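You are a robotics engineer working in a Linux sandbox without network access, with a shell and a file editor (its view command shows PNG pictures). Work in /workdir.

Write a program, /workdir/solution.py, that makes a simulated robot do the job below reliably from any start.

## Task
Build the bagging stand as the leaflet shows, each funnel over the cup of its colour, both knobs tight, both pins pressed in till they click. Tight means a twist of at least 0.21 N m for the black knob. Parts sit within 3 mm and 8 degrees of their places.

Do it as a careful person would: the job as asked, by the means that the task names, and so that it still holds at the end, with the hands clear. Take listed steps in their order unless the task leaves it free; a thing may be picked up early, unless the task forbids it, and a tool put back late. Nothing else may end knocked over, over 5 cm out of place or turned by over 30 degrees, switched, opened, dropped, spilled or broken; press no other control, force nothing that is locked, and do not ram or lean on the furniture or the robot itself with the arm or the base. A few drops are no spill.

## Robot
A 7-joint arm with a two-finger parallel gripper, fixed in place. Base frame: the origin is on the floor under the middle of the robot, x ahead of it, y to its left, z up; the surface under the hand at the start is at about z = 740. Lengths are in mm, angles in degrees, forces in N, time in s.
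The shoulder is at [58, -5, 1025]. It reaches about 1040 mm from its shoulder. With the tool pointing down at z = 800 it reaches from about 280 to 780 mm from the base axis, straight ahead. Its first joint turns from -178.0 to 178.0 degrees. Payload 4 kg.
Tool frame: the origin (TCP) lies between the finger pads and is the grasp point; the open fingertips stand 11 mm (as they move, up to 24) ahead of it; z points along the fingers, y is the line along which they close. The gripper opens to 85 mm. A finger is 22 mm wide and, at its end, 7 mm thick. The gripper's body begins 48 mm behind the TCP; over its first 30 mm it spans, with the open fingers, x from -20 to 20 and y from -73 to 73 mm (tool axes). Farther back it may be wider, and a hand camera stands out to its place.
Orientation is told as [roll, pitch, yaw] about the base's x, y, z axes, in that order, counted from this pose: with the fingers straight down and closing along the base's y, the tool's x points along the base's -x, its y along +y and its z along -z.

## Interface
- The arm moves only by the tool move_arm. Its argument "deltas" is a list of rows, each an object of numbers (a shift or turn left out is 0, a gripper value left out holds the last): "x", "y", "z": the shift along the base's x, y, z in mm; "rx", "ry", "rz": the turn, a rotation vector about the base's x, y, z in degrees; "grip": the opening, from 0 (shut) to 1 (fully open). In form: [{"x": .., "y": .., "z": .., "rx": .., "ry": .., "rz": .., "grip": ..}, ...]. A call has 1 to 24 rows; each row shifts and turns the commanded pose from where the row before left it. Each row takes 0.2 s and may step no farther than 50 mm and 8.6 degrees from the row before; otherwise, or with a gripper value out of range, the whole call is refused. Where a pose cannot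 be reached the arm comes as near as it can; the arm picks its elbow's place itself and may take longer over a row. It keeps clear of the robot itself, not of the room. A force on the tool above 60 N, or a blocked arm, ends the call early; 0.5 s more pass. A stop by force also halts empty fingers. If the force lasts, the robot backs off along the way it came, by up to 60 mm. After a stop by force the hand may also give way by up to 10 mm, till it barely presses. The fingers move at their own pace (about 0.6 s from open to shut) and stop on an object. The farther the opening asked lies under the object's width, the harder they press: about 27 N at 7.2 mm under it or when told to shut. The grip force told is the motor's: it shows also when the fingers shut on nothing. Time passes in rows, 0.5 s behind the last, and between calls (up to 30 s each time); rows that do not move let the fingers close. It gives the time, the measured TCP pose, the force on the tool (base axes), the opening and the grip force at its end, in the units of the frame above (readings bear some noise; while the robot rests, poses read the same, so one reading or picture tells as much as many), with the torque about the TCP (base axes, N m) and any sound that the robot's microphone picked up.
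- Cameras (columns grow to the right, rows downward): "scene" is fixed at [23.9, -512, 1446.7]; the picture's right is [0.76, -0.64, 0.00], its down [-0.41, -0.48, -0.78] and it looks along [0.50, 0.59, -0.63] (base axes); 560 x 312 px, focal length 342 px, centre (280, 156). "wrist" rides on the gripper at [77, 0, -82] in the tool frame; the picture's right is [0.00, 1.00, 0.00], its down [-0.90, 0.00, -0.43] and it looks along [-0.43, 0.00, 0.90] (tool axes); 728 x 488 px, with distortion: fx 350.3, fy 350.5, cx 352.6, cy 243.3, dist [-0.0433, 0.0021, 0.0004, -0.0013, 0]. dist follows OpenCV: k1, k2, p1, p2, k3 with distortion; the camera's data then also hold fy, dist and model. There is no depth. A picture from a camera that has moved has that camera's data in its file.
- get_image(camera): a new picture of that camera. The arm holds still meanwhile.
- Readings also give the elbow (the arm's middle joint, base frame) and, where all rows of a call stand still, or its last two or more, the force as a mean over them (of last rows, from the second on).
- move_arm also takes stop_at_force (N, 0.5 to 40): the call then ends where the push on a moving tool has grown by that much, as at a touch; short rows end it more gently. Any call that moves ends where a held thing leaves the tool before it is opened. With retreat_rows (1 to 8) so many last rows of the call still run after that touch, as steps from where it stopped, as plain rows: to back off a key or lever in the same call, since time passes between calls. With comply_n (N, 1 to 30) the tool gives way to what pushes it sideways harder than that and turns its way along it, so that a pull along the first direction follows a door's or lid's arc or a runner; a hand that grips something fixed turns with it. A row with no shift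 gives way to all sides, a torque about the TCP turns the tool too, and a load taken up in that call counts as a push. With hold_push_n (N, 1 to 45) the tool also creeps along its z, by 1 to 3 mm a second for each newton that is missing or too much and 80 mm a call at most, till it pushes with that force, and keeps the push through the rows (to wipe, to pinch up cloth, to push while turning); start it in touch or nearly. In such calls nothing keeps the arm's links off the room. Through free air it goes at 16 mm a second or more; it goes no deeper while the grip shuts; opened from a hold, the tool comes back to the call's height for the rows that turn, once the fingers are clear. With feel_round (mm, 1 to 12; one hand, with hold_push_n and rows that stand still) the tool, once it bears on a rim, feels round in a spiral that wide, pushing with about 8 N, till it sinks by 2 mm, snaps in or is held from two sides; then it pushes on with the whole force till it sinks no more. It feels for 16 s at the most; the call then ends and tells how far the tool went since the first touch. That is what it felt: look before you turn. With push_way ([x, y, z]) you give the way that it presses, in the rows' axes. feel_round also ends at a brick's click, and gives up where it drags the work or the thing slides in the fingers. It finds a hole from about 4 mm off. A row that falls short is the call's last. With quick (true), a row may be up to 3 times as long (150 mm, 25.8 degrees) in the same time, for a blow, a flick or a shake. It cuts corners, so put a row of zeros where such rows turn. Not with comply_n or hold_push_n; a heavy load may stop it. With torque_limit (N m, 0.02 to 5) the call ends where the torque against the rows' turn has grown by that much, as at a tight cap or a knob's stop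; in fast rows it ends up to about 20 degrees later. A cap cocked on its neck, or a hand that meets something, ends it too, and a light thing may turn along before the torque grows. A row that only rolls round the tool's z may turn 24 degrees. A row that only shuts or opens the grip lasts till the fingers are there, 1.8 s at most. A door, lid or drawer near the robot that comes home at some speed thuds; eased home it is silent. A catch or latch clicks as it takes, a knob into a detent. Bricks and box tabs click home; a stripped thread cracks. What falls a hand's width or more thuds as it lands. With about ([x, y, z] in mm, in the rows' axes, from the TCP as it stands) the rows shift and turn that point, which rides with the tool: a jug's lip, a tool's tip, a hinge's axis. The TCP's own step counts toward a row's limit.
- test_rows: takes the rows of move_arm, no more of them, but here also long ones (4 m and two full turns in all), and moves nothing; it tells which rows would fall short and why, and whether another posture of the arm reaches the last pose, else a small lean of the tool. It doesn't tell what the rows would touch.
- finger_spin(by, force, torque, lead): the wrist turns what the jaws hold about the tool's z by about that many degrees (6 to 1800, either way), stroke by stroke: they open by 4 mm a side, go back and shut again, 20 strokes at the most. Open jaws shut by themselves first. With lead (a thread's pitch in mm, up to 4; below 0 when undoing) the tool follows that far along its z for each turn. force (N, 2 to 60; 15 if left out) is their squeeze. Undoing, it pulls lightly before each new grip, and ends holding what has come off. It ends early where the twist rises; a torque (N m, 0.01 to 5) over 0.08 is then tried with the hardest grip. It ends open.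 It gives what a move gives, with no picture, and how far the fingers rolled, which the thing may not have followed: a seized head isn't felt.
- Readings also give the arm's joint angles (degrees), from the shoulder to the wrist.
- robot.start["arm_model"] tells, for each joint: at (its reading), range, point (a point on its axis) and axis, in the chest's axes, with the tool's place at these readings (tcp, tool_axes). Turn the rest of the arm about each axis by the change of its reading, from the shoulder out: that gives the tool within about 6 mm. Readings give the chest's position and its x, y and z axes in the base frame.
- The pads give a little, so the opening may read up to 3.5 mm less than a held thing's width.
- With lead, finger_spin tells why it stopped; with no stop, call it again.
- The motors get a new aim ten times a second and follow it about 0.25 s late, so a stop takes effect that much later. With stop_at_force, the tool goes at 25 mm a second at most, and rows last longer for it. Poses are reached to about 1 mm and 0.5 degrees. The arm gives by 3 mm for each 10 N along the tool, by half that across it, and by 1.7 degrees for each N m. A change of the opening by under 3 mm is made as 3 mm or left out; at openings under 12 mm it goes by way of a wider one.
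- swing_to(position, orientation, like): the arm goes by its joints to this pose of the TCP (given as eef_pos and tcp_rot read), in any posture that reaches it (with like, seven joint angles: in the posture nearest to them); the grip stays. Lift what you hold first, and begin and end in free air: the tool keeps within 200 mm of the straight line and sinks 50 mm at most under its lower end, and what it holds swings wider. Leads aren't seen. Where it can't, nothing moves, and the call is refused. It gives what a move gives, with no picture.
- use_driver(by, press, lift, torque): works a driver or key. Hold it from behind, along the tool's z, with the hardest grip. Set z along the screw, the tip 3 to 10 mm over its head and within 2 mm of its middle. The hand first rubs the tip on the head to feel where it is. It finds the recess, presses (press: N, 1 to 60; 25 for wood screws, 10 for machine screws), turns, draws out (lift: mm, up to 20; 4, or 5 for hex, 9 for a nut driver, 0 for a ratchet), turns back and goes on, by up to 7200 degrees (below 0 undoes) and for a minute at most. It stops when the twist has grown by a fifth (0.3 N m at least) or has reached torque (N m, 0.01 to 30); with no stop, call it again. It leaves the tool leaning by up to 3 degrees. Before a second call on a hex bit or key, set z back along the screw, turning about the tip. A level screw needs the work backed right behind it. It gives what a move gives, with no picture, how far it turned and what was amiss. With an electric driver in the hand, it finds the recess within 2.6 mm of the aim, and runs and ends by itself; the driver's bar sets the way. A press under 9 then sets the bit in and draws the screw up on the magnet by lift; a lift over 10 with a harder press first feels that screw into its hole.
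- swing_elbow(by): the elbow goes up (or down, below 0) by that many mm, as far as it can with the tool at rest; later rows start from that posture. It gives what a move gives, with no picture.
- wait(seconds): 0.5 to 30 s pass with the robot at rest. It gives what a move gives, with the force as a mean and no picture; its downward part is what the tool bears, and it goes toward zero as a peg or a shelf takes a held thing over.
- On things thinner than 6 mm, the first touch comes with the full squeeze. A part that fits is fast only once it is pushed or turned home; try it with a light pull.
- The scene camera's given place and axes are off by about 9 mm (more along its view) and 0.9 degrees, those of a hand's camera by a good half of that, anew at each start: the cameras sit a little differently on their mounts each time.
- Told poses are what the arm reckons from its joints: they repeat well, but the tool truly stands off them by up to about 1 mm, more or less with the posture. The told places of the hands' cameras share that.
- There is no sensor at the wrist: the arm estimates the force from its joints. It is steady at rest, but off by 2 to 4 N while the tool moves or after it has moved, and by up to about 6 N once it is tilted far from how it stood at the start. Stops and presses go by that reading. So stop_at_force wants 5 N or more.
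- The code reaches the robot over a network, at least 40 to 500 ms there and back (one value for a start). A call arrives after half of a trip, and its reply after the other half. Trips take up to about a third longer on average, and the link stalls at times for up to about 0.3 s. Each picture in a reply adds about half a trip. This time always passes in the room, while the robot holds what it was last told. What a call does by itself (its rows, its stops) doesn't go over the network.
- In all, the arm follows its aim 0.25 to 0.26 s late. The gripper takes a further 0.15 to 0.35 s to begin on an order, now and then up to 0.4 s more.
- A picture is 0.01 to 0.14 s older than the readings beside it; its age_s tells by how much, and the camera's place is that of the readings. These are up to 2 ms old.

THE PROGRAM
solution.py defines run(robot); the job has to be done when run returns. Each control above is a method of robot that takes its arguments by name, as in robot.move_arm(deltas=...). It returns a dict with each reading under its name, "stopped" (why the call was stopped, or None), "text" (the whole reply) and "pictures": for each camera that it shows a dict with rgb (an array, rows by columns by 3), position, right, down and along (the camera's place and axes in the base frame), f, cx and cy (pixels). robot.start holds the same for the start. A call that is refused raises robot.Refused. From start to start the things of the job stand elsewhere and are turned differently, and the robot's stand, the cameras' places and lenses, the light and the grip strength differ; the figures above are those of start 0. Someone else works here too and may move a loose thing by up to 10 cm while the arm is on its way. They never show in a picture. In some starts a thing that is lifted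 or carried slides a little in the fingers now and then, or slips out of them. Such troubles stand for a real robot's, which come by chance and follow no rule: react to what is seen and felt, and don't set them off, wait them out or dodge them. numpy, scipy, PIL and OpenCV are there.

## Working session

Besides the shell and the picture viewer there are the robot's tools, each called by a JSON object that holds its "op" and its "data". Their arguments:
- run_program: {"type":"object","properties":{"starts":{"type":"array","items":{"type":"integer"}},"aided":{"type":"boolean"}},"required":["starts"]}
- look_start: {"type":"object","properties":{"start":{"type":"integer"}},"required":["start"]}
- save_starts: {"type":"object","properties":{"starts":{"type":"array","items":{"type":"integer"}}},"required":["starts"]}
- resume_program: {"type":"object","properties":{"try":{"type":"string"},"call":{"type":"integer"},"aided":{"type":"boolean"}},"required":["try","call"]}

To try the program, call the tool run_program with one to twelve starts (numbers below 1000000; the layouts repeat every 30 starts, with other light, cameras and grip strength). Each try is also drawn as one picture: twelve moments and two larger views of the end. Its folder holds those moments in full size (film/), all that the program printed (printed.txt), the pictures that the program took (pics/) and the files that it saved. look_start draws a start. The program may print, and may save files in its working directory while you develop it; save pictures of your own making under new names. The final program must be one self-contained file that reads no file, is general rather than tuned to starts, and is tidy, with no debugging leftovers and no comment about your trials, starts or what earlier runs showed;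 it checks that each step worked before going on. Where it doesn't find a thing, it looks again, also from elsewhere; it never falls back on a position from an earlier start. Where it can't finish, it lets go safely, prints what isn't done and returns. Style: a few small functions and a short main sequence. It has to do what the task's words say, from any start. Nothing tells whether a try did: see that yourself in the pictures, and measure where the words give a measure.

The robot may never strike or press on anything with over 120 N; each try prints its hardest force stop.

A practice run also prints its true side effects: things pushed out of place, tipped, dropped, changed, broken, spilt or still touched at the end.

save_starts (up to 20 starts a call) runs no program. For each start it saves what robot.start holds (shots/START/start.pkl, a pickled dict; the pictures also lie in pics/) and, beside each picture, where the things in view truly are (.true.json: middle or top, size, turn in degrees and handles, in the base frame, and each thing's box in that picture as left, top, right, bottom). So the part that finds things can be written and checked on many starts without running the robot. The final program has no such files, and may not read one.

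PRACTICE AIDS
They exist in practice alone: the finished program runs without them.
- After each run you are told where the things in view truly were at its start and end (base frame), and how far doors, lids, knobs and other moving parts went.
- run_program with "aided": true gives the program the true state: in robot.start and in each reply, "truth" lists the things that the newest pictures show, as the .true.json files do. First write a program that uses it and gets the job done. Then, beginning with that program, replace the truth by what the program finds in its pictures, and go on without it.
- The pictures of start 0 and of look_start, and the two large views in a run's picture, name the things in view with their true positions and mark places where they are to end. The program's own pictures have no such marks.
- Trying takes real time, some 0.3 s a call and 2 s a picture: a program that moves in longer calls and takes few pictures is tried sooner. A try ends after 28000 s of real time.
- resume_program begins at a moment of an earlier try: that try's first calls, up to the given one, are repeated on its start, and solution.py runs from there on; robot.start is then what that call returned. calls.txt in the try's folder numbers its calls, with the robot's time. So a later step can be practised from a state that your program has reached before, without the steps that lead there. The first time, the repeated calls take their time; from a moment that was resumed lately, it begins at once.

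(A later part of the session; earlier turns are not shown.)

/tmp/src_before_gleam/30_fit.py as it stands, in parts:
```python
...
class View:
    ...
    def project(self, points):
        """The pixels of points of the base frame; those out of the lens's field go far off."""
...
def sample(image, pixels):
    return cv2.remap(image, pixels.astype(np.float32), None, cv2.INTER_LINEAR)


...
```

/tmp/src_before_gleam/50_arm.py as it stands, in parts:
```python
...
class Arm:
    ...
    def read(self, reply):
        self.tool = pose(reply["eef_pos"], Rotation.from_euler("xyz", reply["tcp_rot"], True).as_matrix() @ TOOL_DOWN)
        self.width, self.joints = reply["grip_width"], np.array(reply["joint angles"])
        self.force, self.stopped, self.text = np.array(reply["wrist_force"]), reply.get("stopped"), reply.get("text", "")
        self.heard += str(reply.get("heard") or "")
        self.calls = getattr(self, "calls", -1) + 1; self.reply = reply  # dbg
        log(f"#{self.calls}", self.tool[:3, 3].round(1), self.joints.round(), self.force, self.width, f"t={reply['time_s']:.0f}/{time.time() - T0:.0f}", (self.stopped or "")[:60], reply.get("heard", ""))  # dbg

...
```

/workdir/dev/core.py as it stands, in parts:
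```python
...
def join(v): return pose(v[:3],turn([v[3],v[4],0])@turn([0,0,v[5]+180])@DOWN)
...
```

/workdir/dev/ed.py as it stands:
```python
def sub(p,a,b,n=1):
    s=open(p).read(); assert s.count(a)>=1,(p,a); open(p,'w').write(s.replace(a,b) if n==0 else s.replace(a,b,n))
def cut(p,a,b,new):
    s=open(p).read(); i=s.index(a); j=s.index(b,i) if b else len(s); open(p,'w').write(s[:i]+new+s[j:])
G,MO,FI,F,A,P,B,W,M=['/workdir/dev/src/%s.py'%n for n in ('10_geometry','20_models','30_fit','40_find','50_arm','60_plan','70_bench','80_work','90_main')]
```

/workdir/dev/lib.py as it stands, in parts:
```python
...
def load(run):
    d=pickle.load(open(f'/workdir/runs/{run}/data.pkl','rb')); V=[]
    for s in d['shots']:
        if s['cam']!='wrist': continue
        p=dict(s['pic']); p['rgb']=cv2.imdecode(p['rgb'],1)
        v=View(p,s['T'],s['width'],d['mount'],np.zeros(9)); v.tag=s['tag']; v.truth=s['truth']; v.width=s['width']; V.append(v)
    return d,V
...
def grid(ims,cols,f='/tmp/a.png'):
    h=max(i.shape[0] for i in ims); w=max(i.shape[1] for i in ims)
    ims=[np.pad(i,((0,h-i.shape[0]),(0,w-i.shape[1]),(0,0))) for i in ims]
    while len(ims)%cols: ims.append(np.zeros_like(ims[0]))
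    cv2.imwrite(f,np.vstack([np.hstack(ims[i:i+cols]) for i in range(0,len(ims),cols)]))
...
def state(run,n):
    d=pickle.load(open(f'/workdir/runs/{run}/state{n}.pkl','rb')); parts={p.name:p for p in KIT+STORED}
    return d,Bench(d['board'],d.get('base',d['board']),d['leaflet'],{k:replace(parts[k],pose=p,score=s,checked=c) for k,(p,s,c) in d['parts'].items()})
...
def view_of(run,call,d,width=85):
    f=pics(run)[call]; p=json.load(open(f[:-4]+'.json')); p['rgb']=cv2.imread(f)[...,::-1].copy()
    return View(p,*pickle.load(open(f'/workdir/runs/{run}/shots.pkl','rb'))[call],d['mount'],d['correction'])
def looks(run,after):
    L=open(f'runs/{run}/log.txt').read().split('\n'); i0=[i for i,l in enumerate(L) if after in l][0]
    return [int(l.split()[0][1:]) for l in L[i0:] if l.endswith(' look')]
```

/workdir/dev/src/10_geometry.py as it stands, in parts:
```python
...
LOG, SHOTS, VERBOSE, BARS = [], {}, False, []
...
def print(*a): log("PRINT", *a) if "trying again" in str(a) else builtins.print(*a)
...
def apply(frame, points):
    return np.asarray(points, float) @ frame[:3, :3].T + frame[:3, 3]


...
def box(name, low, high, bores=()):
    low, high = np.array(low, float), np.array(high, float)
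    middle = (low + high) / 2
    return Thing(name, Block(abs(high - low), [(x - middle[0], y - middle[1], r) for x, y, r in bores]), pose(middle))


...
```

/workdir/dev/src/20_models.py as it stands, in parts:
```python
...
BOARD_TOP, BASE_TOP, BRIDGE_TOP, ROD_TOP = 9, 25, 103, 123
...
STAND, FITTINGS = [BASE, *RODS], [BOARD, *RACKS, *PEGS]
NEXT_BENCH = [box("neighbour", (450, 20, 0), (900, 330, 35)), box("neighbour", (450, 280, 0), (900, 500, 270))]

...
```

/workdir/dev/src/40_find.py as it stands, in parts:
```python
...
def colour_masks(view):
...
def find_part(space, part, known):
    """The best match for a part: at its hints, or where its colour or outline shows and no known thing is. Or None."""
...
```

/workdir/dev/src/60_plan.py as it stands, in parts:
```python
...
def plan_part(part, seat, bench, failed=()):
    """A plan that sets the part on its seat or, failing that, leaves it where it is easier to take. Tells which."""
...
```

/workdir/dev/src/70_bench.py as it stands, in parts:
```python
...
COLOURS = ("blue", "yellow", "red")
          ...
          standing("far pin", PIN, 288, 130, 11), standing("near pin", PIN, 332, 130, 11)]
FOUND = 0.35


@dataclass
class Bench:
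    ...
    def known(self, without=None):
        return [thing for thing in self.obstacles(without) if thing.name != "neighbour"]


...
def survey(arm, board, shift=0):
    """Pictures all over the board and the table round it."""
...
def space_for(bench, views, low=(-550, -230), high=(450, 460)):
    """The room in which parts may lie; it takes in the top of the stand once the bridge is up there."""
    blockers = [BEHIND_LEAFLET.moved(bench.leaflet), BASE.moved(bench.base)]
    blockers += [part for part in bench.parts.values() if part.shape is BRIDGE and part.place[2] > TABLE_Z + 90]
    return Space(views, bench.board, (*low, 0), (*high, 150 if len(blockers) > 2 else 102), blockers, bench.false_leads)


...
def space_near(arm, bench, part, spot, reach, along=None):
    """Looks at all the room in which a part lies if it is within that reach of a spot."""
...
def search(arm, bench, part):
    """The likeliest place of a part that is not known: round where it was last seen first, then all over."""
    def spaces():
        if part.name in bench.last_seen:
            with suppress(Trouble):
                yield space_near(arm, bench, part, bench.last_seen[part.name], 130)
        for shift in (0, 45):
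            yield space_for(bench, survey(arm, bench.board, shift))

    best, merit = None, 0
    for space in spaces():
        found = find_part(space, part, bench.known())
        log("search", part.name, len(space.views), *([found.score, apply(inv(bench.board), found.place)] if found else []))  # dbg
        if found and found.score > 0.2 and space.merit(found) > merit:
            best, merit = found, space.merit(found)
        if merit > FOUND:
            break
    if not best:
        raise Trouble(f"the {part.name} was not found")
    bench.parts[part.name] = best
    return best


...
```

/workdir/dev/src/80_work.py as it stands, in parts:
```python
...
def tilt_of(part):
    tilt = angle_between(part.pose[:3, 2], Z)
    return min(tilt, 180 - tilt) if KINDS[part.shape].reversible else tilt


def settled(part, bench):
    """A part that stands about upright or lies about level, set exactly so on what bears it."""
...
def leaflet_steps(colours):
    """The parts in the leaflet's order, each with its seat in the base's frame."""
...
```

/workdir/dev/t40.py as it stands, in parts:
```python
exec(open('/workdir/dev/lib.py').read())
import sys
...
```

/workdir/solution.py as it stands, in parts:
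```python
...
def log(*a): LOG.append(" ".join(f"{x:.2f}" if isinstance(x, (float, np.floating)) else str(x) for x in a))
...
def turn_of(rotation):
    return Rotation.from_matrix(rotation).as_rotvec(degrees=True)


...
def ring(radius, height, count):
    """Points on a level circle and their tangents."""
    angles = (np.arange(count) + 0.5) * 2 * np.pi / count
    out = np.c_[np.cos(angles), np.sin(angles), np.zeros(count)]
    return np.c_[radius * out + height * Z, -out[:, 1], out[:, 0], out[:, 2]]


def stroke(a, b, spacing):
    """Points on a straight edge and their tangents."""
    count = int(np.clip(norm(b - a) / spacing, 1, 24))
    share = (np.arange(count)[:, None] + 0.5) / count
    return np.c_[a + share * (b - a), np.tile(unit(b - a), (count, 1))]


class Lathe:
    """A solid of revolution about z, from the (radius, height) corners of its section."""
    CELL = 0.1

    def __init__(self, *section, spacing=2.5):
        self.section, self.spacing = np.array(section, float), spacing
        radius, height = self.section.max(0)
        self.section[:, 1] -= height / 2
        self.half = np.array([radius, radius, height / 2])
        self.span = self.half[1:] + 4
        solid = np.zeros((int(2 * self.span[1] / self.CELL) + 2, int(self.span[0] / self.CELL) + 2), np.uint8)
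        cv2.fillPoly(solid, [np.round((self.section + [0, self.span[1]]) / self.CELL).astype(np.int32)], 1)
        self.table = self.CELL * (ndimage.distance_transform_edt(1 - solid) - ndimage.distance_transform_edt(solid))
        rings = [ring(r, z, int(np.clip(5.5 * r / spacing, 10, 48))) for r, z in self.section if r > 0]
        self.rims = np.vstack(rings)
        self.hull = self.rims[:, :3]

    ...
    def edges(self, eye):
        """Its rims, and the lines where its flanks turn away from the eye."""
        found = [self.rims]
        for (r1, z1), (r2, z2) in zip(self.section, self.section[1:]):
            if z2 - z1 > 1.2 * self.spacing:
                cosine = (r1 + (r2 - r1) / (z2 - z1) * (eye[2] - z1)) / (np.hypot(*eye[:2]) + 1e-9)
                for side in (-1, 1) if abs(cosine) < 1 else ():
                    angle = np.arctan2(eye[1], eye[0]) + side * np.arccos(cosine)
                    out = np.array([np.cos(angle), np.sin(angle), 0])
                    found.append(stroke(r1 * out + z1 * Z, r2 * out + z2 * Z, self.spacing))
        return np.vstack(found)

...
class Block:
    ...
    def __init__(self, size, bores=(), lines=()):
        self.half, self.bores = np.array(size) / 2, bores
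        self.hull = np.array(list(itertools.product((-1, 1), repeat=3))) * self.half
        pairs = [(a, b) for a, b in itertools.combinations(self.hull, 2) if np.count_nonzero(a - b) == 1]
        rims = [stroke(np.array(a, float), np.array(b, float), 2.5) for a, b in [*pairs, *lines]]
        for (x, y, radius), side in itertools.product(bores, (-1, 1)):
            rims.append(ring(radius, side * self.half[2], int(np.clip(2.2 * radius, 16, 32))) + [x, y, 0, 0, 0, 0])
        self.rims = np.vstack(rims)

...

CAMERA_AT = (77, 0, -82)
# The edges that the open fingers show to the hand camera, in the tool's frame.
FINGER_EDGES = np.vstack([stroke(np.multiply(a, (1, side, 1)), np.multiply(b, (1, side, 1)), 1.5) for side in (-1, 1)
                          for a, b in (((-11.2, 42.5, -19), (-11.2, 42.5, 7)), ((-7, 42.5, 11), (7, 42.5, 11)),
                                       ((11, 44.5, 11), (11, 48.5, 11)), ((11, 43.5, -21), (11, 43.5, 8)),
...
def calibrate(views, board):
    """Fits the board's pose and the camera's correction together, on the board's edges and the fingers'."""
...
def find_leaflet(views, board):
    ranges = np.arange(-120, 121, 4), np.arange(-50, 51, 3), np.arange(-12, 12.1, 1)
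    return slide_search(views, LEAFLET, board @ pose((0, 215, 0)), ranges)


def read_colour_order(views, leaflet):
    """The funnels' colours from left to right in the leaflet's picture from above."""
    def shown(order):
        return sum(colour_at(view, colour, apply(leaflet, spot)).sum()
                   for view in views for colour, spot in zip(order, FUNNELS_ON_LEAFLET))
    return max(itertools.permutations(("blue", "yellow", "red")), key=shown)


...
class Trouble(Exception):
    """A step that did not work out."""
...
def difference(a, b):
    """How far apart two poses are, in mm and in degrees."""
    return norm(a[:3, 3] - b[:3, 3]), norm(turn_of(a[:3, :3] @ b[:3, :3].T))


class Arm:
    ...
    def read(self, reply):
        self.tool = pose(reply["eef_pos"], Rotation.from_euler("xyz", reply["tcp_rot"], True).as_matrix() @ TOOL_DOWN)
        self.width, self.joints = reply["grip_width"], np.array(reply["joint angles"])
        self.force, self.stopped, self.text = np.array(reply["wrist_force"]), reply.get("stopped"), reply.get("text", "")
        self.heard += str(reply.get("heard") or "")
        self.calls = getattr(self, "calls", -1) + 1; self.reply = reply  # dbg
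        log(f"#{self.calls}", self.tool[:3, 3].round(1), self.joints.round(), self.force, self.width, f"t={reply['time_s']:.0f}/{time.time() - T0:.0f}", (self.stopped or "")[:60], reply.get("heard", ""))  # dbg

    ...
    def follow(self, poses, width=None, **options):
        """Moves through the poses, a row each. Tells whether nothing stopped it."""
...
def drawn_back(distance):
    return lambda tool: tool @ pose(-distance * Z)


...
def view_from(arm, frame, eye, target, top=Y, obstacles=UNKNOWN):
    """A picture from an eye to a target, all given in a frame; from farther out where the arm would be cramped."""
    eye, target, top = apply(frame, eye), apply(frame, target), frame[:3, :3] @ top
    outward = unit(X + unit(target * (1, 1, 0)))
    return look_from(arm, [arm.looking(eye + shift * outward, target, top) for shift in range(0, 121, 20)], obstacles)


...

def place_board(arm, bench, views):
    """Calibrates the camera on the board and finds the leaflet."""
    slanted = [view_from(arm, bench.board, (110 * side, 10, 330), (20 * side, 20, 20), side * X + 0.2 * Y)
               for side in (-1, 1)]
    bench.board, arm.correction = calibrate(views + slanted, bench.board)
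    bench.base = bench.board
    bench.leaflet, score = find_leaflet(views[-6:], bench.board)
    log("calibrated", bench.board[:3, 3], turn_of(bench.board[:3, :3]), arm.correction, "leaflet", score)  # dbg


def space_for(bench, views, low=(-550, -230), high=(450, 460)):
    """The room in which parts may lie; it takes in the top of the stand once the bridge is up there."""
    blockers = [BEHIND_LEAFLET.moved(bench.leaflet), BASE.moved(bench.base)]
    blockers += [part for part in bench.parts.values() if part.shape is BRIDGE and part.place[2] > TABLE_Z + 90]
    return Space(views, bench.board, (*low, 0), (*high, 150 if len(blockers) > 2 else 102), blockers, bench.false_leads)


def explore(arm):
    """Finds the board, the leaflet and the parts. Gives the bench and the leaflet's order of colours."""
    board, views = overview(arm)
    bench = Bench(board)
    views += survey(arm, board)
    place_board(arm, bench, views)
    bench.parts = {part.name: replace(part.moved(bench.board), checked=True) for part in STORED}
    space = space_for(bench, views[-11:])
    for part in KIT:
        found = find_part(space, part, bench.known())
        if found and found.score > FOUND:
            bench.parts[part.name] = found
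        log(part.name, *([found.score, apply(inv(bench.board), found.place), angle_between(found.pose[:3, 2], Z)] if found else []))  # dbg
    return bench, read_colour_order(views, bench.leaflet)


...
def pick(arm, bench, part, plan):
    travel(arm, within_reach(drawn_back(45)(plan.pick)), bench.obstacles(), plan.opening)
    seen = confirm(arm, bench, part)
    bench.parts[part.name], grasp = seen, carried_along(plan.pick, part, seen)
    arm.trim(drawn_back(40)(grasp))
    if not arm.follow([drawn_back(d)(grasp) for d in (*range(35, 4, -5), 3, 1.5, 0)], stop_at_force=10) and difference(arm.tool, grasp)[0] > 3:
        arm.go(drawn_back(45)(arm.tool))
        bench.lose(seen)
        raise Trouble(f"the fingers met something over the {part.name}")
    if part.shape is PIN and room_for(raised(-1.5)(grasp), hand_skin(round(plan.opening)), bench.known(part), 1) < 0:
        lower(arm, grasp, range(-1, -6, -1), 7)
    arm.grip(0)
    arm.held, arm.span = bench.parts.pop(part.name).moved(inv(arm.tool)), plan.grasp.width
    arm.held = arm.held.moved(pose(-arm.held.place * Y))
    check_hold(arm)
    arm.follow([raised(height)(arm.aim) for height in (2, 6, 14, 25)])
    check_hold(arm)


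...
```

View /workdir/runs/043_start314/film.png

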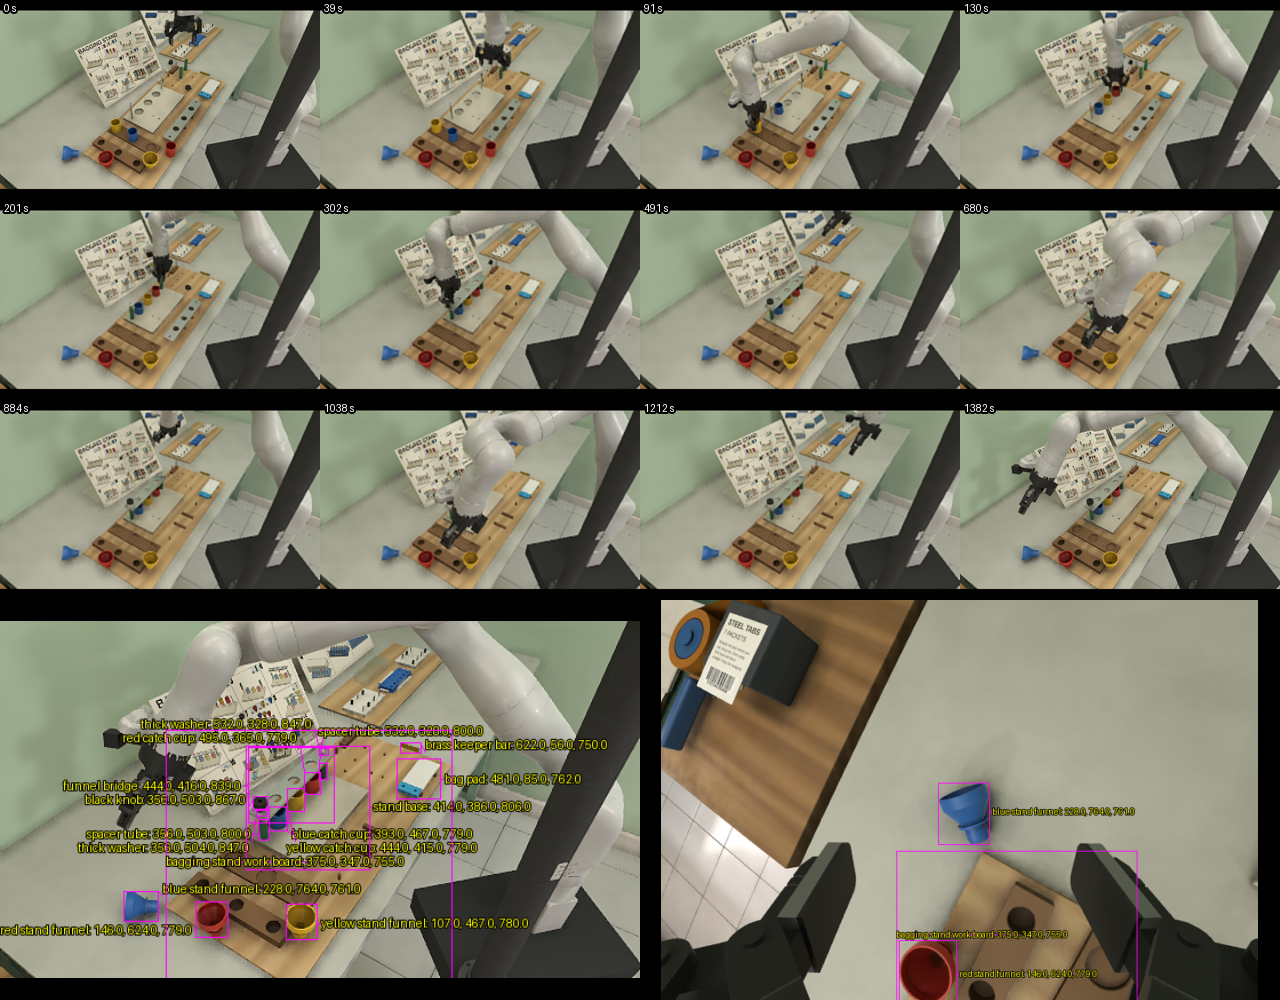

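```bash
cd /workdir && cat > dev/t41.py <<'E'
exec(open('/workdir/dev/lib.py').read())
import glob,builtins
ims=[]
runs=[os.path.basename(r) for r in sorted(glob.glob('runs/03[4-8]_*')+glob.glob('runs/04[23]_*')) if os.path.exists(r+'/shots.pkl') and os.path.exists(r+'/state0.pkl')]
for run in runs[-20:]:
    try:
        d,b=state(run,0); L=looks(run,'#0')[:15]
        V=[view_of(run,c,d) for c in L]
    except Exception as e: builtins.print(run,e); continue
    acc=np.zeros((350,250,3)); w=np.zeros((350,250,1))+1e-9
    Xg,Yg=np.meshgrid(np.arange(330,830,2.),np.arange(440,-260,-2.)); Pw=apply(b.board,np.stack([Xg,Yg,Xg*0+5],-1))
    for v in V:
        px=v.project(Pw); ok=(sample(colour_masks(v)['free'],px)>250)[...,None]*(norm(Pw-v.eye,axis=-1)[...,None]/400)**-12
        acc+=ok*sample(v.rgb,px); w+=ok
    im=(acc/w).astype(np.uint8)[...,::-1].copy()
    cv2.rectangle(im,(60,210),(249,55),(255,0,255),1); cv2.putText(im,run[4:],(5,340),0,0.5,(0,0,255),1)
    ims.append(im)
grid(ims,7)
E
python dev/t41.py
```

```text
(no output)
```

View /tmp/a.png

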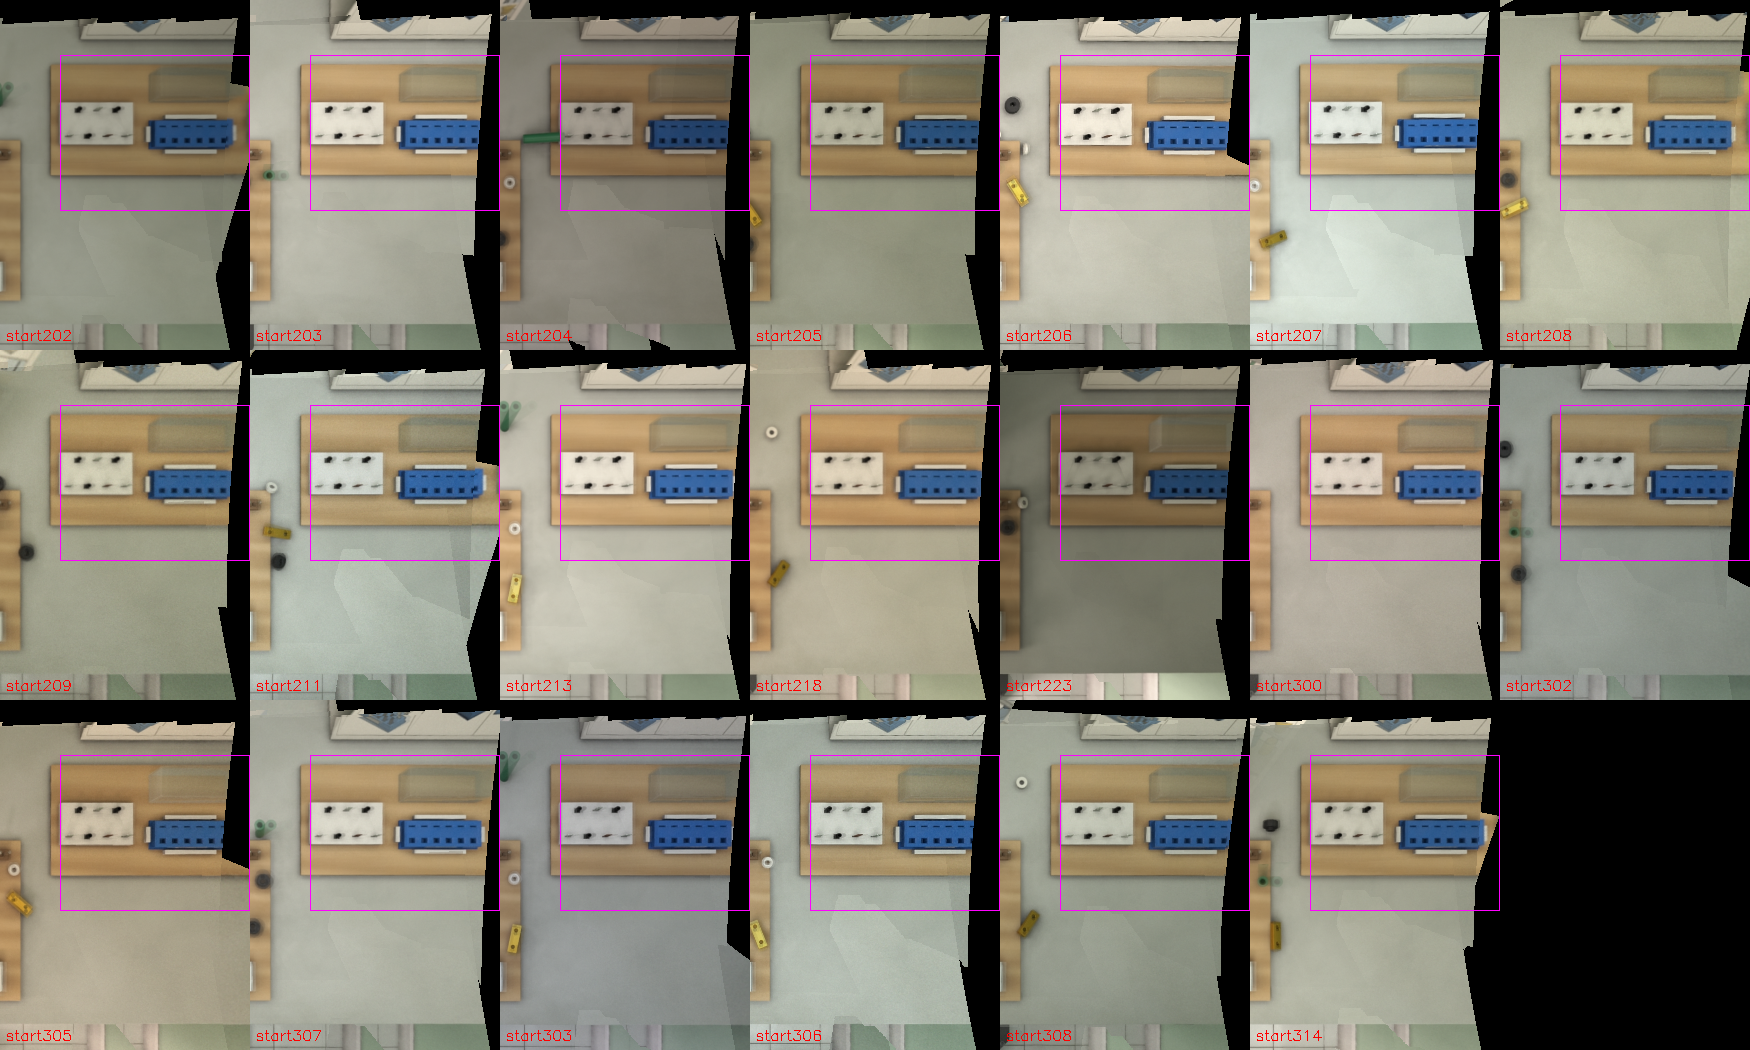

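```bash
cd /workdir && cat > /tmp/e.py <<'E'
exec(open('/workdir/dev/ed.py').read())
sub(MO,'''NEXT_BENCH = [box("neighbour", (450, 20, 0), (900, 330, 35)), box("neighbour", (450, 280, 0), (900, 500, 270))]''',
'''NEXT_BENCH = [box("neighbour", (450, near, 0), (900, far, top))
              for near, far, top in ((90, 140, BOARD_TOP), (135, 330, 35), (280, 500, 270))]''')
sub(B,'''    """The likeliest place of a part that is not known: round where it was last seen first, then all over."""
    def spaces():
        if part.name in bench.last_seen:
            with suppress(Trouble):
                yield space_near(arm, bench, part, bench.last_seen[part.name], 130)
        for shift in (0, 45):
            yield space_for(bench, survey(arm, bench.board, shift))
''','''    """The likeliest place of a part that is not known: round where it was last seen, all over, then farther out."""
    def spaces_round(spots):
        for spot in spots:
            with suppress(Trouble):
                yield space_near(arm, bench, part, spot, 130)

    def spaces():
        yield from spaces_round([bench.last_seen[part.name]] if part.name in bench.last_seen else [])
        yield space_for(bench, survey(arm, bench.board))
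        yield from spaces_round(apply(bench.board, OUTSKIRTS))
        yield space_for(bench, survey(arm, bench.board, 45))
''')
sub(B,'FOUND = 0.35\n','FOUND = 0.35\nOUTSKIRTS = [(580, -50, 20), (-540, -50, 20)]     # beside the board, where a part may have rolled\n')
E
python /tmp/e.py; cat > dev/t42.py <<'E'
exec(open('/workdir/dev/lib.py').read())
import builtins
run='043_start303'; d,b=state(run,9)
t,seat=[x for x in leaflet_steps(COLOURS) if x[0].name=='right knob'][0]; b.parts.pop(t.name,None)
V=[view_of(run,c,d) for c in looks(run,'TROUBLE stopped on the way')[3:14]]
VERBOSE=True; LOG.clear()
f=find_part(space_for(b,V,(405,-225),(755,125)),t,b.known()); builtins.print('\n'.join(LOG)); builtins.print(f.score,apply(inv(b.board),f.place),tilt_of(f))
t0=time.time(); plan,direct=plan_part(settled(f,b),b.base@seat,b); builtins.print(plan.cost,direct,time.time()-t0)
E
python dev/t42.py; cat dev/mock.py
```

```text
   spot 0.61 0.65 [472.99  78.06  12.64] 90.65
   spot 0.28 0.37 [460.92  76.13  19.32] 67.85
   spot 0.36 0.44 [478.94  79.09  13.75] 78.72
   spot 0.12 0.29 [471.46  65.6   12.3 ] 103.38
0.61135204306982 [472.99  78.06  12.64] 90.64948126428861
7.091892721608613 False 8.011609554290771
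exec(open('/workdir/dev/chain.py').read().split("if __name__")[0])
class Mock:
    class Refused(Exception): pass
    def __init__(s,d):
        s.tool=pose((450,100,1050),TOOL_DOWN); s.q=posture(s.tool)[0]; s.w=85; s.n=0; s.sw=0
        c=s.tool@d['mount']; s.start=dict(s.rep(),pictures=dict(wrist=dict(position=c[:3,3],right=c[:3,0],down=c[:3,1],along=c[:3,2])))
    def rep(s): return {'eef_pos':s.tool[:3,3],'tcp_rot':Rotation.from_matrix(s.tool[:3,:3]@TOOL_DOWN).as_euler('xyz',True),'grip_width':s.w,'joint angles':s.q,'wrist_force':[0,0,0],'time_s':0}
    def move_arm(s,deltas,**k):
        assert 1<=len(deltas)<=24
        for r in deltas:
            v=np.array([r[a] for a in('x','y','z','rx','ry','rz')]); assert norm(v[:3])<=50 and norm(v[3:])<=24.01
            s.tool=pose(s.tool[:3,3]+v[:3],turn(v[3:])@s.tool[:3,:3]); s.w=r.get('grip',s.w/85)*85; s.n+=1
        q=posture(within_reach(s.tool))[0]; s.q=q
        if np.random.rand()<.3: s.q=wrap(q*(1,1,1,1,1,-1,1)+(0,0,0,0,180,0,180))
        return s.rep()
    def swing_to(s,position,orientation,like): s.q=np.array(like); s.tool=tool_at(s.q); s.sw+=1; return s.rep()
for run in sys.argv[1:]:
    d,bench=state(run,0); r=Mock(d); arm=Arm(r); t0=time.time()
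    for part,seat in leaflet_steps(COLOURS):
        for _ in range(3):
            p=bench.parts[part.name]=settled(bench.parts[part.name],bench); plan,direct=plan_part(p,bench.board@seat,bench); t=time.time(); n=r.n
            try:
                travel(arm,within_reach(drawn_back(45)(plan.pick)),bench.obstacles(),plan.opening)
                arm.go(plan.pick); arm.grip(plan.grasp.width); arm.held=bench.parts.pop(p.name).moved(inv(arm.tool)); arm.span=plan.grasp.width; arm.go(raised(25)(plan.pick))
                travel(arm,raised(KINDS[p.shape].entry+10 if direct else 25)(plan.place),bench.obstacles())
                arm.go(raised(0 if direct else -3)(plan.place)); let_go(arm,bench,max(45,KINDS[p.shape].entry+10))
            except Trouble as e: print(part.name,e); arm.held=None; bench.parts[p.name]=replace(p,pose=bench.board@seat); break
            if time.time()-t>4: print(part.name,'slow',round(time.time()-t))
            if direct: break
    print(run,'rows',r.n,'swings',r.sw,round(time.time()-t0),'s',[l[-9:] for l in LOG if l.startswith('straighten')]); LOG.clear()
```

```bash
cd /workdir && grep -h "^calibrated" runs/0[2-4]*/log.txt | awk '{print $NF}' | sort | tr '\n' ' '; echo; grep -h "^cal scores" runs/0[2-4]*/log.txt | awk '{print $3}' | sort | tr '\n' ' '; echo; python - <<'E'
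import pickle,glob,collections
print(collections.Counter(pickle.load(open(f,'rb'))['colours'] for f in glob.glob('/workdir/runs/*/state0.pkl')))
E
cat dev/build.py; cat dev/check.py | head -40; cat dev/stats.py | head -30
```

```text
0.35 0.39 0.40 0.50 0.51 0.51 0.52 0.52 0.53 0.53 0.55 0.56 0.56 0.57 0.58 0.58 0.58 0.59 0.59 0.59 0.60 0.60 0.61 0.61 0.61 0.61 0.62 0.62 0.64 0.64 0.64 0.64 0.64 0.64 0.65 0.65 0.65 0.65 0.66 0.66 0.66 0.67 0.67 0.67 0.68 0.68 0.68 0.69 0.69 0.70 0.70 0.70 0.70 0.71 0.72 0.72 0.73 
0.61 0.61 0.61 0.61 0.62 0.62 0.62 0.62 0.63 0.63 0.63 0.63 0.63 0.64 0.64 0.64 0.64 0.65 0.65 0.65 0.65 0.65 0.65 0.66 0.66 0.66 0.67 0.67 0.67 0.67 0.68 0.68 0.68 0.68 0.69 0.69 0.69 0.69 0.69 0.69 0.69 0.69 0.69 0.69 0.70 0.70 0.71 0.71 0.71 0.71 0.71 0.71 0.72 0.72 0.72 0.72 0.73 
Counter({('blue', 'yellow', 'red'): 61})
import sys,glob,re
src=''.join(open(f).read() for f in sorted(glob.glob('/workdir/dev/src/*.py')))
if 'final' in sys.argv:
    src=re.sub(r'# dbg-begin.*?# dbg-end\n','',src,flags=re.S)
    src=''.join(l for l in src.splitlines(True) if not l.rstrip().endswith('# dbg'))
for a in sys.argv[1:]:
    if a.endswith('.py'): src+='\n\n'+open(a).read()
open('/workdir/solution.py','w').write(src.rstrip('\n')+'\n')
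import ast,builtins,symtable,re
src=open('/workdir/solution.py').read(); top=symtable.symtable(src,'s','exec')
defined={s.get_name() for s in top.get_symbols() if s.is_assigned() or s.is_imported() or s.is_namespace()}|set(dir(builtins))
def walk(t):
    for s in t.get_symbols():
        if s.is_referenced() and (s.is_global() or t is top) and s.get_name() not in defined: print('UNDEFINED',s.get_name(),t.get_name())
        if t.get_type()=='function' and s.is_assigned() and not s.is_referenced() and s.is_local() and not s.get_name().startswith('_') and not any(s.get_name() in [x.get_name() for x in c.get_symbols()] for c in t.get_children()): print('unused local',s.get_name(),t.get_name())
    for c in t.get_children(): walk(c)
walk(top)
for n in sorted(defined-set(dir(builtins))):
    if len(re.findall(r'\b%s\b'%n,src))<2: print('unused',n)
for n in set(re.findall(r'    def (\w+)',src))|set(re.findall(r'self\.(\w+)',src)):
    if len(re.findall(r'\b%s\b'%n,src))<2 and n!='__init__': print('unused member',n)
print(len(src.splitlines()),'lines; >125:',sum(len(l)>125 for l in src.splitlines()),'dbg' in src,'open(' in src)
exec(compile(src,'s','exec'),{'__name__':'builtins'})
import re,glob,sys,numpy as np,collections
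H=collections.defaultdict(list); F=collections.defaultdict(list); S=collections.defaultdict(list); C=collections.defaultdict(list)
for f in sorted(glob.glob('/workdir/runs/*/log.txt')):
    if int(f.split('/')[3][:3])<int(sys.argv[1]): continue
    kind=None
    for l in open(f):
        m=re.match(r'plan (.*?) (True|False)',l)
        if m: kind=m.group(1).split()[-1]; direct=m.group(2)=='True'; first=True; F[kind].append([]) if direct else 0
        m=re.match(r'held (\S+) \[(.*?)\] \[(.*?)\]',l)
        if m and kind and first and direct: H[kind].append([float(m.group(1)),*map(float,m.group(2).split()),float(m.group(3).split()[1])]); first=False
        m=re.match(r"felt \{'feel_round.*\[(.*?)\]",l)
        if m and kind and F[kind]: F[kind][-1].append(np.hypot(*eval(m.group(1))[:2]).round(1))
        m=re.match(r'seated\? (.*?) (\d\.\d+)',l)
        if m: S[m.group(1).split()[-1]].append(float(m.group(2)))
        m=re.match(r'confirm (.*?) (\d\.\d+)',l)
        if m: C[m.group(1).split()[-1]].append(float(m.group(2)))
for k in H:
    h=np.array(H[k]); print(k,len(h),'held',np.median(h,0).round(1),'iqr',np.subtract(*np.percentile(h,(75,25),0)).round(1),'felt',[[float(y) for y in x] for x in F[k] if x],'seat',np.sort(S[k])[:4],'conf',np.sort(C[k])[:4])
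```

```bash
cd /workdir && cat > /tmp/e.py <<'E'
exec(open('/workdir/dev/ed.py').read())
sub(G,'''    CELL = 0.1

    def __init__(self, *section, spacing=2.5):
        self.section, self.spacing = np.array(section, float), spacing
''','''    CELL = 0.1

    def __init__(self, *section):
        self.section = np.array(section, float)
''')
sub(G,'''rings = [ring(r, z, int(np.clip(5.5 * r / spacing, 10, 48))) for r, z in self.section if r > 0]
        self.rims = np.vstack(rings)''','''self.rims = np.vstack([ring(r, z, int(np.clip(2.2 * r, 10, 48))) for r, z in self.section if r > 0])''')
sub(G,'if z2 - z1 > 1.2 * self.spacing:','if z2 - z1 > 3:')
sub(G,'r2 * out + z2 * Z, self.spacing))','r2 * out + z2 * Z))')
sub(G,'def stroke(a, b, spacing):','def stroke(a, b, spacing=2.5):')
sub(G,'np.array(b, float), 2.5) for','np.array(b, float)) for')
sub(A,'''        self.force, self.stopped, self.text = np.array(reply["wrist_force"]), reply.get("stopped"), reply.get("text", "")
''','''        self.stopped = reply.get("stopped")
        self.force, self.text = np.array(reply["wrist_force"]), reply.get("text", "")  # dbg
''')
cut(B,'def place_board','def space_for','''def place_board(arm, bench, views):
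    """Measures the board's pose finely, and the camera's errors with it."""
    slanted = [view_from(arm, bench.board, (110 * side, 10, 330), (20 * side, 20, 20), side * X + 0.2 * Y)
               for side in (-1, 1)]
    bench.board, arm.correction = calibrate(views + slanted, bench.board)
    bench.base = bench.board


def read_leaflet(arm, bench, views):
    """Finds the leaflet, with a second look from elsewhere if it hardly shows. Gives its order of colours."""
    bench.leaflet, score = find_leaflet(views[-6:], bench.board)
    if score < 0.33:
        views = survey(arm, bench.board, 45)
        bench.leaflet, score = find_leaflet(views[-6:], bench.board)
    log("calibrated", bench.board[:3, 3], turn_of(bench.board[:3, :3]), arm.correction, "leaflet", score)  # dbg
    if score < 0.2:
        raise Trouble("the leaflet was not found")
    return read_colour_order(views, bench.leaflet)


''')
sub(B,'''    place_board(arm, bench, views)
    bench.parts =''','''    place_board(arm, bench, views)
    colours = read_leaflet(arm, bench, views)
    bench.parts =''')
sub(B,'return bench, read_colour_order(views, bench.leaflet)','return bench, colours')
sub(W,'''    if not arm.follow([drawn_back(d)(grasp) for d in (*range(35, 4, -5), 3, 1.5, 0)], stop_at_force=10) and difference(arm.tool, grasp)[0] > 3:
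''','''    way_in = [drawn_back(distance)(grasp) for distance in (*range(35, 4, -5), 3, 1.5, 0)]
    if not arm.follow(way_in, stop_at_force=10) and difference(arm.tool, grasp)[0] > 3:
''')
sub(MO,'''


CAMERA_AT''','''

CAMERA_AT''')
E
python /tmp/e.py; python dev/build.py final; python dev/check.py; cp solution.py dev/final_v2.py; python dev/build.py; timeout 500 python dev/mock.py 043_start303 038_start211 2>&1 | tail -5; echo "dict(fast=True, drops=0.2)" > options.txt
```

```text
unused local placed fit
unused local strength shift_by_fingers
unused local points shift_by_fingers
unused local free colour_masks
unused local row slide_search
unused local view __init__
unused local strides guesses
unused local cells_near guesses
unused local rings hollowness
unused local aside best_fit
unused local length best_fit
unused local along standing_out
unused local points mast_room
unused local grip follow
unused local height clear_way
unused local spins symmetries
unused local points hidden_share
unused local near hidden_share
unused local eye hidden_share
unused local top roomy_spots
unused local axes free_spots
unused local skin plan_staging
unused local grazable plan_part
unused local outward view_from
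unused local along point_first
unused local beside point_first
unused local rotation settled
unused local others settled
unused local parts leaflet_steps
unused run
2041 lines; >125: 1 False False
right knob dropped on purpose
far pin dropped on purpose
043_start303 rows 620 swings 58 32 s ['.] 0 0 45', '.] 0 0 45', '0 0 45.00', '8 0 45.00', '6 0 45.00', '0 0 45.00', '0 0 45.00', '8 0 45.00', '.] 0 0 45', '.] 0 0 45', '0 0 45.00', '0 0 45.00', '0 0 45.00', '0 0 45.00', '0 0 45.00', '0 0 45.00', '0 0 45.00', '.] 0 0 45', '0 0 24.74', '0 0 45.00', '8 0 45.00', '8 0 45.00', '0 0 45.00', '.] 0 0 45', '.] 0 0 45']
left tube dropped on purpose
038_start211 rows 785 swings 31 41 s ['0 0 45.00', '.] 0 0 45', '0 0 45.00', '.] 0 0 45', '0 0 45.00', '0 0 45.00', '.] 0 0 45', '0 0 45.00', '0 0 45.00', '0 0 45.00', '0 0 45.00', '0 0 45.00', '0 0 45.00', '8 0 45.00', '0 0 45.00', '.] 0 0 45', '0 0 45.00', '.] 0 0 45', '.] 8 0 45']
```

{"op": "run_program", "data": {"starts": [304,309,316,318], "aided": true}}

```text
start 304: the program ran to its end; ended at 887 s after 519 calls; force stops 0; side effects: none; picture: runs/044_start304/film.png
truly, at the start (base frame, mm): funnel bridge middle [233.0, 346.0, 765.0], turned -45.0 degrees; blue catch cup middle [40.0, 485.0, 775.0], turned 88.0 degrees; blue stand funnel middle [207.0, 826.0, 761.0], turned 82.0 degrees; yellow catch cup middle [259.0, 734.0, 766.0], turned -94.0 degrees; yellow stand funnel middle [-22.0, 697.0, 761.0], turned 37.0 degrees; red catch cup middle [-30.0, 559.0, 775.0], turned 125.0 degrees; red stand funnel middle [106.0, 696.0, 780.0], turned -77.0 degrees; spacer tube middle [532.0, 409.0, 784.0], turned 133.0 degrees; thick washer middle [542.0, 290.0, 753.0], turned -69.0 degrees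; spacer tube middle [650.0, 367.0, 775.0], turned -153.0 degrees; thick washer middle [592.0, 385.0, 744.0], turned 7.0 degrees; bag pad middle [410.0, 156.0, 762.0], turned -45.0 degrees; brass keeper bar middle [585.0, 223.0, 755.0], turned 59.0 degrees; black knob middle [680.0, 284.0, 752.0], turned -160.0 degrees; black knob middle [576.0, 148.0, 752.0], turned -169.0 degrees; bag pin middle [600.0, 305.0, 777.0], turned -45.0 degrees
truly, at the end (base frame, mm): funnel bridge middle [373.0, 487.0, 839.0], turned -45.0 degrees; blue catch cup middle [322.0, 538.0, 779.0], turned 102.0 degrees; blue stand funnel middle [322.0, 539.0, 853.0], turned 79.0 degrees; yellow catch cup middle [374.0, 487.0, 779.0], turned -107.0 degrees; yellow stand funnel middle [374.0, 486.0, 853.0], turned 70.0 degrees; red catch cup middle [424.0, 435.0, 779.0], turned 124.0 degrees; red stand funnel middle [424.0, 435.0, 853.0], turned -86.0 degrees; spacer tube middle [461.0, 399.0, 800.0], turned 145.0 degrees; thick washer middle [286.0, 575.0, 847.0], turned -23.0 degrees; spacer tube middle [286.0, 575.0, 800.0], turned -114.0 degrees; thick washer middle [461.0, 399.0, 847.0], turned 23.0 degrees; bag pad middle [312.0, 426.0, 770.0], turned -45.0 degrees; brass keeper bar middle [270.0, 468.0, 782.0], turned 135.0 degrees; black knob middle [461.0, 399.0, 867.0], turned 126.0 degrees; black knob middle [285.0, 574.0, 867.0], turned 30.0 degrees; bag pin middle [281.0, 480.0, 779.0], turned -15.0 degrees
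The stand is built.

start 309: the program ran to its end; ended at 830 s after 477 calls; force stops 0; side effects: none; picture: runs/044_start309/film.png
truly, at the start (base frame, mm): funnel bridge middle [360.0, 130.0, 765.0], turned -90.0 degrees; blue catch cup middle [490.0, 335.0, 777.0], turned -90.0 degrees; blue stand funnel middle [675.0, 447.0, 770.0], turned 122.0 degrees; yellow catch cup middle [580.0, 335.0, 777.0], turned -90.0 degrees; yellow stand funnel middle [376.0, 475.0, 779.0], turned -64.0 degrees; red catch cup middle [330.0, 343.0, 775.0], turned 82.0 degrees; red stand funnel middle [482.0, 470.0, 780.0], turned -124.0 degrees; spacer tube middle [654.0, 176.0, 757.0], turned -86.0 degrees; thick washer middle [634.0, -64.0, 744.0], turned 124.0 degrees; spacer tube middle [750.0, -215.0, 775.0], turned -71.0 degrees; thick washer middle [669.0, -173.0, 744.0], turned -124.0 degrees; bag pad middle [350.0, -130.0, 762.0], turned -90.0 degrees; brass keeper bar middle [424.0, -149.0, 755.0], turned 161.0 degrees; black knob middle [544.0, -76.0, 758.0], turned 73.0 degrees; black knob middle [452.0, -237.0, 758.0], turned -31.0 degrees; bag pin middle [590.0, -158.0, 777.0], turned -90.0 degrees
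truly, at the end (base frame, mm): funnel bridge middle [558.0, 131.0, 839.0], turned -90.0 degrees; blue catch cup middle [557.0, 203.0, 779.0], turned -74.0 degrees; blue stand funnel middle [558.0, 203.0, 853.0], turned 126.0 degrees; yellow catch cup middle [557.0, 131.0, 779.0], turned -102.0 degrees; yellow stand funnel middle [559.0, 131.0, 853.0], turned -79.0 degrees; red catch cup middle [558.0, 58.0, 779.0], turned 91.0 degrees; red stand funnel middle [558.0, 60.0, 853.0], turned 166.0 degrees; spacer tube middle [559.0, 6.0, 800.0], turned 0.0 degrees; thick washer middle [558.0, 254.0, 847.0], turned 175.0 degrees; thick washer middle [559.0, 7.0, 847.0], turned -115.0 degrees; bag pad middle [472.0, 130.0, 770.0], turned -90.0 degrees; brass keeper bar middle [473.0, 190.0, 782.0], turned -89.0 degrees; black knob middle [557.0, 255.0, 867.0], turned 66.0 degrees; black knob middle [558.0, 7.0, 867.0], turned -95.0 degrees; bag pin middle [488.0, 190.0, 779.0], turned -60.0 degrees; bag pin middle [456.0, 190.0, 779.0], turned -30.0 degrees
The stand is built.

start 316: the program ran to its end; ended at 2480 s after 1170 calls; force stops 0; side effects: none; picture: runs/044_start316/film.png
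truly, at the start (base frame, mm): funnel bridge middle [410.0, 130.0, 765.0], turned -90.0 degrees; blue catch cup middle [540.0, 335.0, 777.0], turned -90.0 degrees; blue stand funnel middle [625.0, 338.0, 781.0], turned -51.0 degrees; yellow catch cup middle [699.0, 484.0, 766.0], turned 2.0 degrees; yellow stand funnel middle [457.0, 389.0, 779.0], turned 97.0 degrees; red catch cup middle [502.0, 549.0, 761.0], turned -174.0 degrees; red stand funnel middle [364.0, 425.0, 779.0], turned -70.0 degrees; spacer tube middle [619.0, -37.0, 784.0], turned -108.0 degrees; thick washer middle [612.0, -110.0, 753.0], turned -68.0 degrees; spacer tube middle [848.0, -99.0, 775.0], turned 64.0 degrees; thick washer middle [684.0, -168.0, 744.0], turned 174.0 degrees; bag pad middle [400.0, -130.0, 762.0], turned -90.0 degrees; brass keeper bar middle [469.0, -143.0, 755.0], turned 37.0 degrees; black knob middle [617.0, -248.0, 753.0], turned 147.0 degrees; black knob middle [509.0, -248.0, 753.0], turned -32.0 degrees; bag pin middle [640.0, -158.0, 777.0], turned -90.0 degrees
truly, at the end (base frame, mm): funnel bridge middle [450.0, 130.0, 762.0], turned -90.0 degrees; blue catch cup middle [607.0, 202.0, 779.0], turned -68.0 degrees; blue stand funnel middle [625.0, 338.0, 781.0], turned -51.0 degrees; yellow catch cup middle [608.0, 130.0, 779.0], turned -13.0 degrees; yellow stand funnel middle [457.0, 389.0, 779.0], turned 97.0 degrees; red catch cup middle [608.0, 59.0, 779.0], turned 79.0 degrees; red stand funnel middle [364.0, 425.0, 779.0], turned -70.0 degrees; spacer tube middle [608.0, 6.0, 800.0], turned -70.0 degrees; spacer tube middle [608.0, 254.0, 800.0], turned 63.0 degrees; black knob middle [617.0, -248.0, 753.0], turned 146.0 degrees
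Stopped: the bridge could not be fitted. Not fitted: bridge, left washer, right washer, left knob, right knob, blue funnel, yellow funnel, red funnel, far pin, near pin, pad, keeper.

start 318: the program ran to its end; ended at 1333 s after 967 calls; force stops 0; side effects: bs cup red on the floor; picture: runs/044_start318/film.png
truly, at the start (base frame, mm): funnel bridge middle [198.0, 382.0, 765.0], turned -45.0 degrees; blue catch cup middle [38.0, 485.0, 775.0], turned 23.0 degrees; blue stand funnel middle [234.0, 797.0, 770.0], turned 97.0 degrees; yellow catch cup middle [107.0, 803.0, 775.0], turned -43.0 degrees; yellow stand funnel middle [-22.0, 655.0, 779.0], turned -133.0 degrees; red catch cup middle [86.0, 384.0, 771.0], turned -44.0 degrees; red stand funnel middle [-1.0, 762.0, 761.0], turned 117.0 degrees; spacer tube middle [541.0, 450.0, 767.0], turned 163.0 degrees; thick washer middle [445.0, 509.0, 750.0], turned 151.0 degrees; spacer tube middle [501.0, 488.0, 767.0], turned -73.0 degrees; thick washer middle [598.0, 417.0, 744.0], turned -37.0 degrees; bag pad middle [375.0, 191.0, 762.0], turned -45.0 degrees; brass keeper bar middle [196.0, 269.0, 749.0], turned -130.0 degrees; black knob middle [480.0, 383.0, 758.0], turned -37.0 degrees; black knob middle [288.0, 192.0, 750.0], turned -44.0 degrees; bag pin middle [564.0, 341.0, 777.0], turned -45.0 degrees
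truly, at the end (base frame, mm): funnel bridge middle [198.0, 382.0, 765.0], turned -45.0 degrees; blue catch cup middle [286.0, 572.0, 779.0], turned 41.0 degrees; blue stand funnel middle [234.0, 797.0, 770.0], turned 97.0 degrees; yellow catch cup middle [338.0, 521.0, 779.0], turned -73.0 degrees; yellow stand funnel middle [-22.0, 656.0, 779.0], turned -133.0 degrees; red catch cup middle [-471.0, 332.0, 21.0], turned -48.0 degrees; red stand funnel middle [-1.0, 762.0, 761.0], turned 117.0 degrees; spacer tube middle [541.0, 450.0, 767.0], turned 163.0 degrees; thick washer middle [445.0, 509.0, 750.0], turned 151.0 degrees; spacer tube middle [501.0, 488.0, 767.0], turned -73.0 degrees; thick washer middle [598.0, 417.0, 744.0], turned -37.0 degrees; bag pad middle [375.0, 191.0, 762.0], turned -45.0 degrees; brass keeper bar middle [196.0, 269.0, 749.0], turned -130.0 degrees; black knob middle [480.0, 383.0, 758.0], turned -37.0 degrees; black knob middle [288.0, 192.0, 750.0], turned -44.0 degrees
Stopped: the red cup could not be fitted. Not fitted: red cup, left tube, right tube, bridge, left washer, right washer, left knob, right knob, blue funnel, yellow funnel, red funnel, far pin, near pin, pad, keeper.
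```

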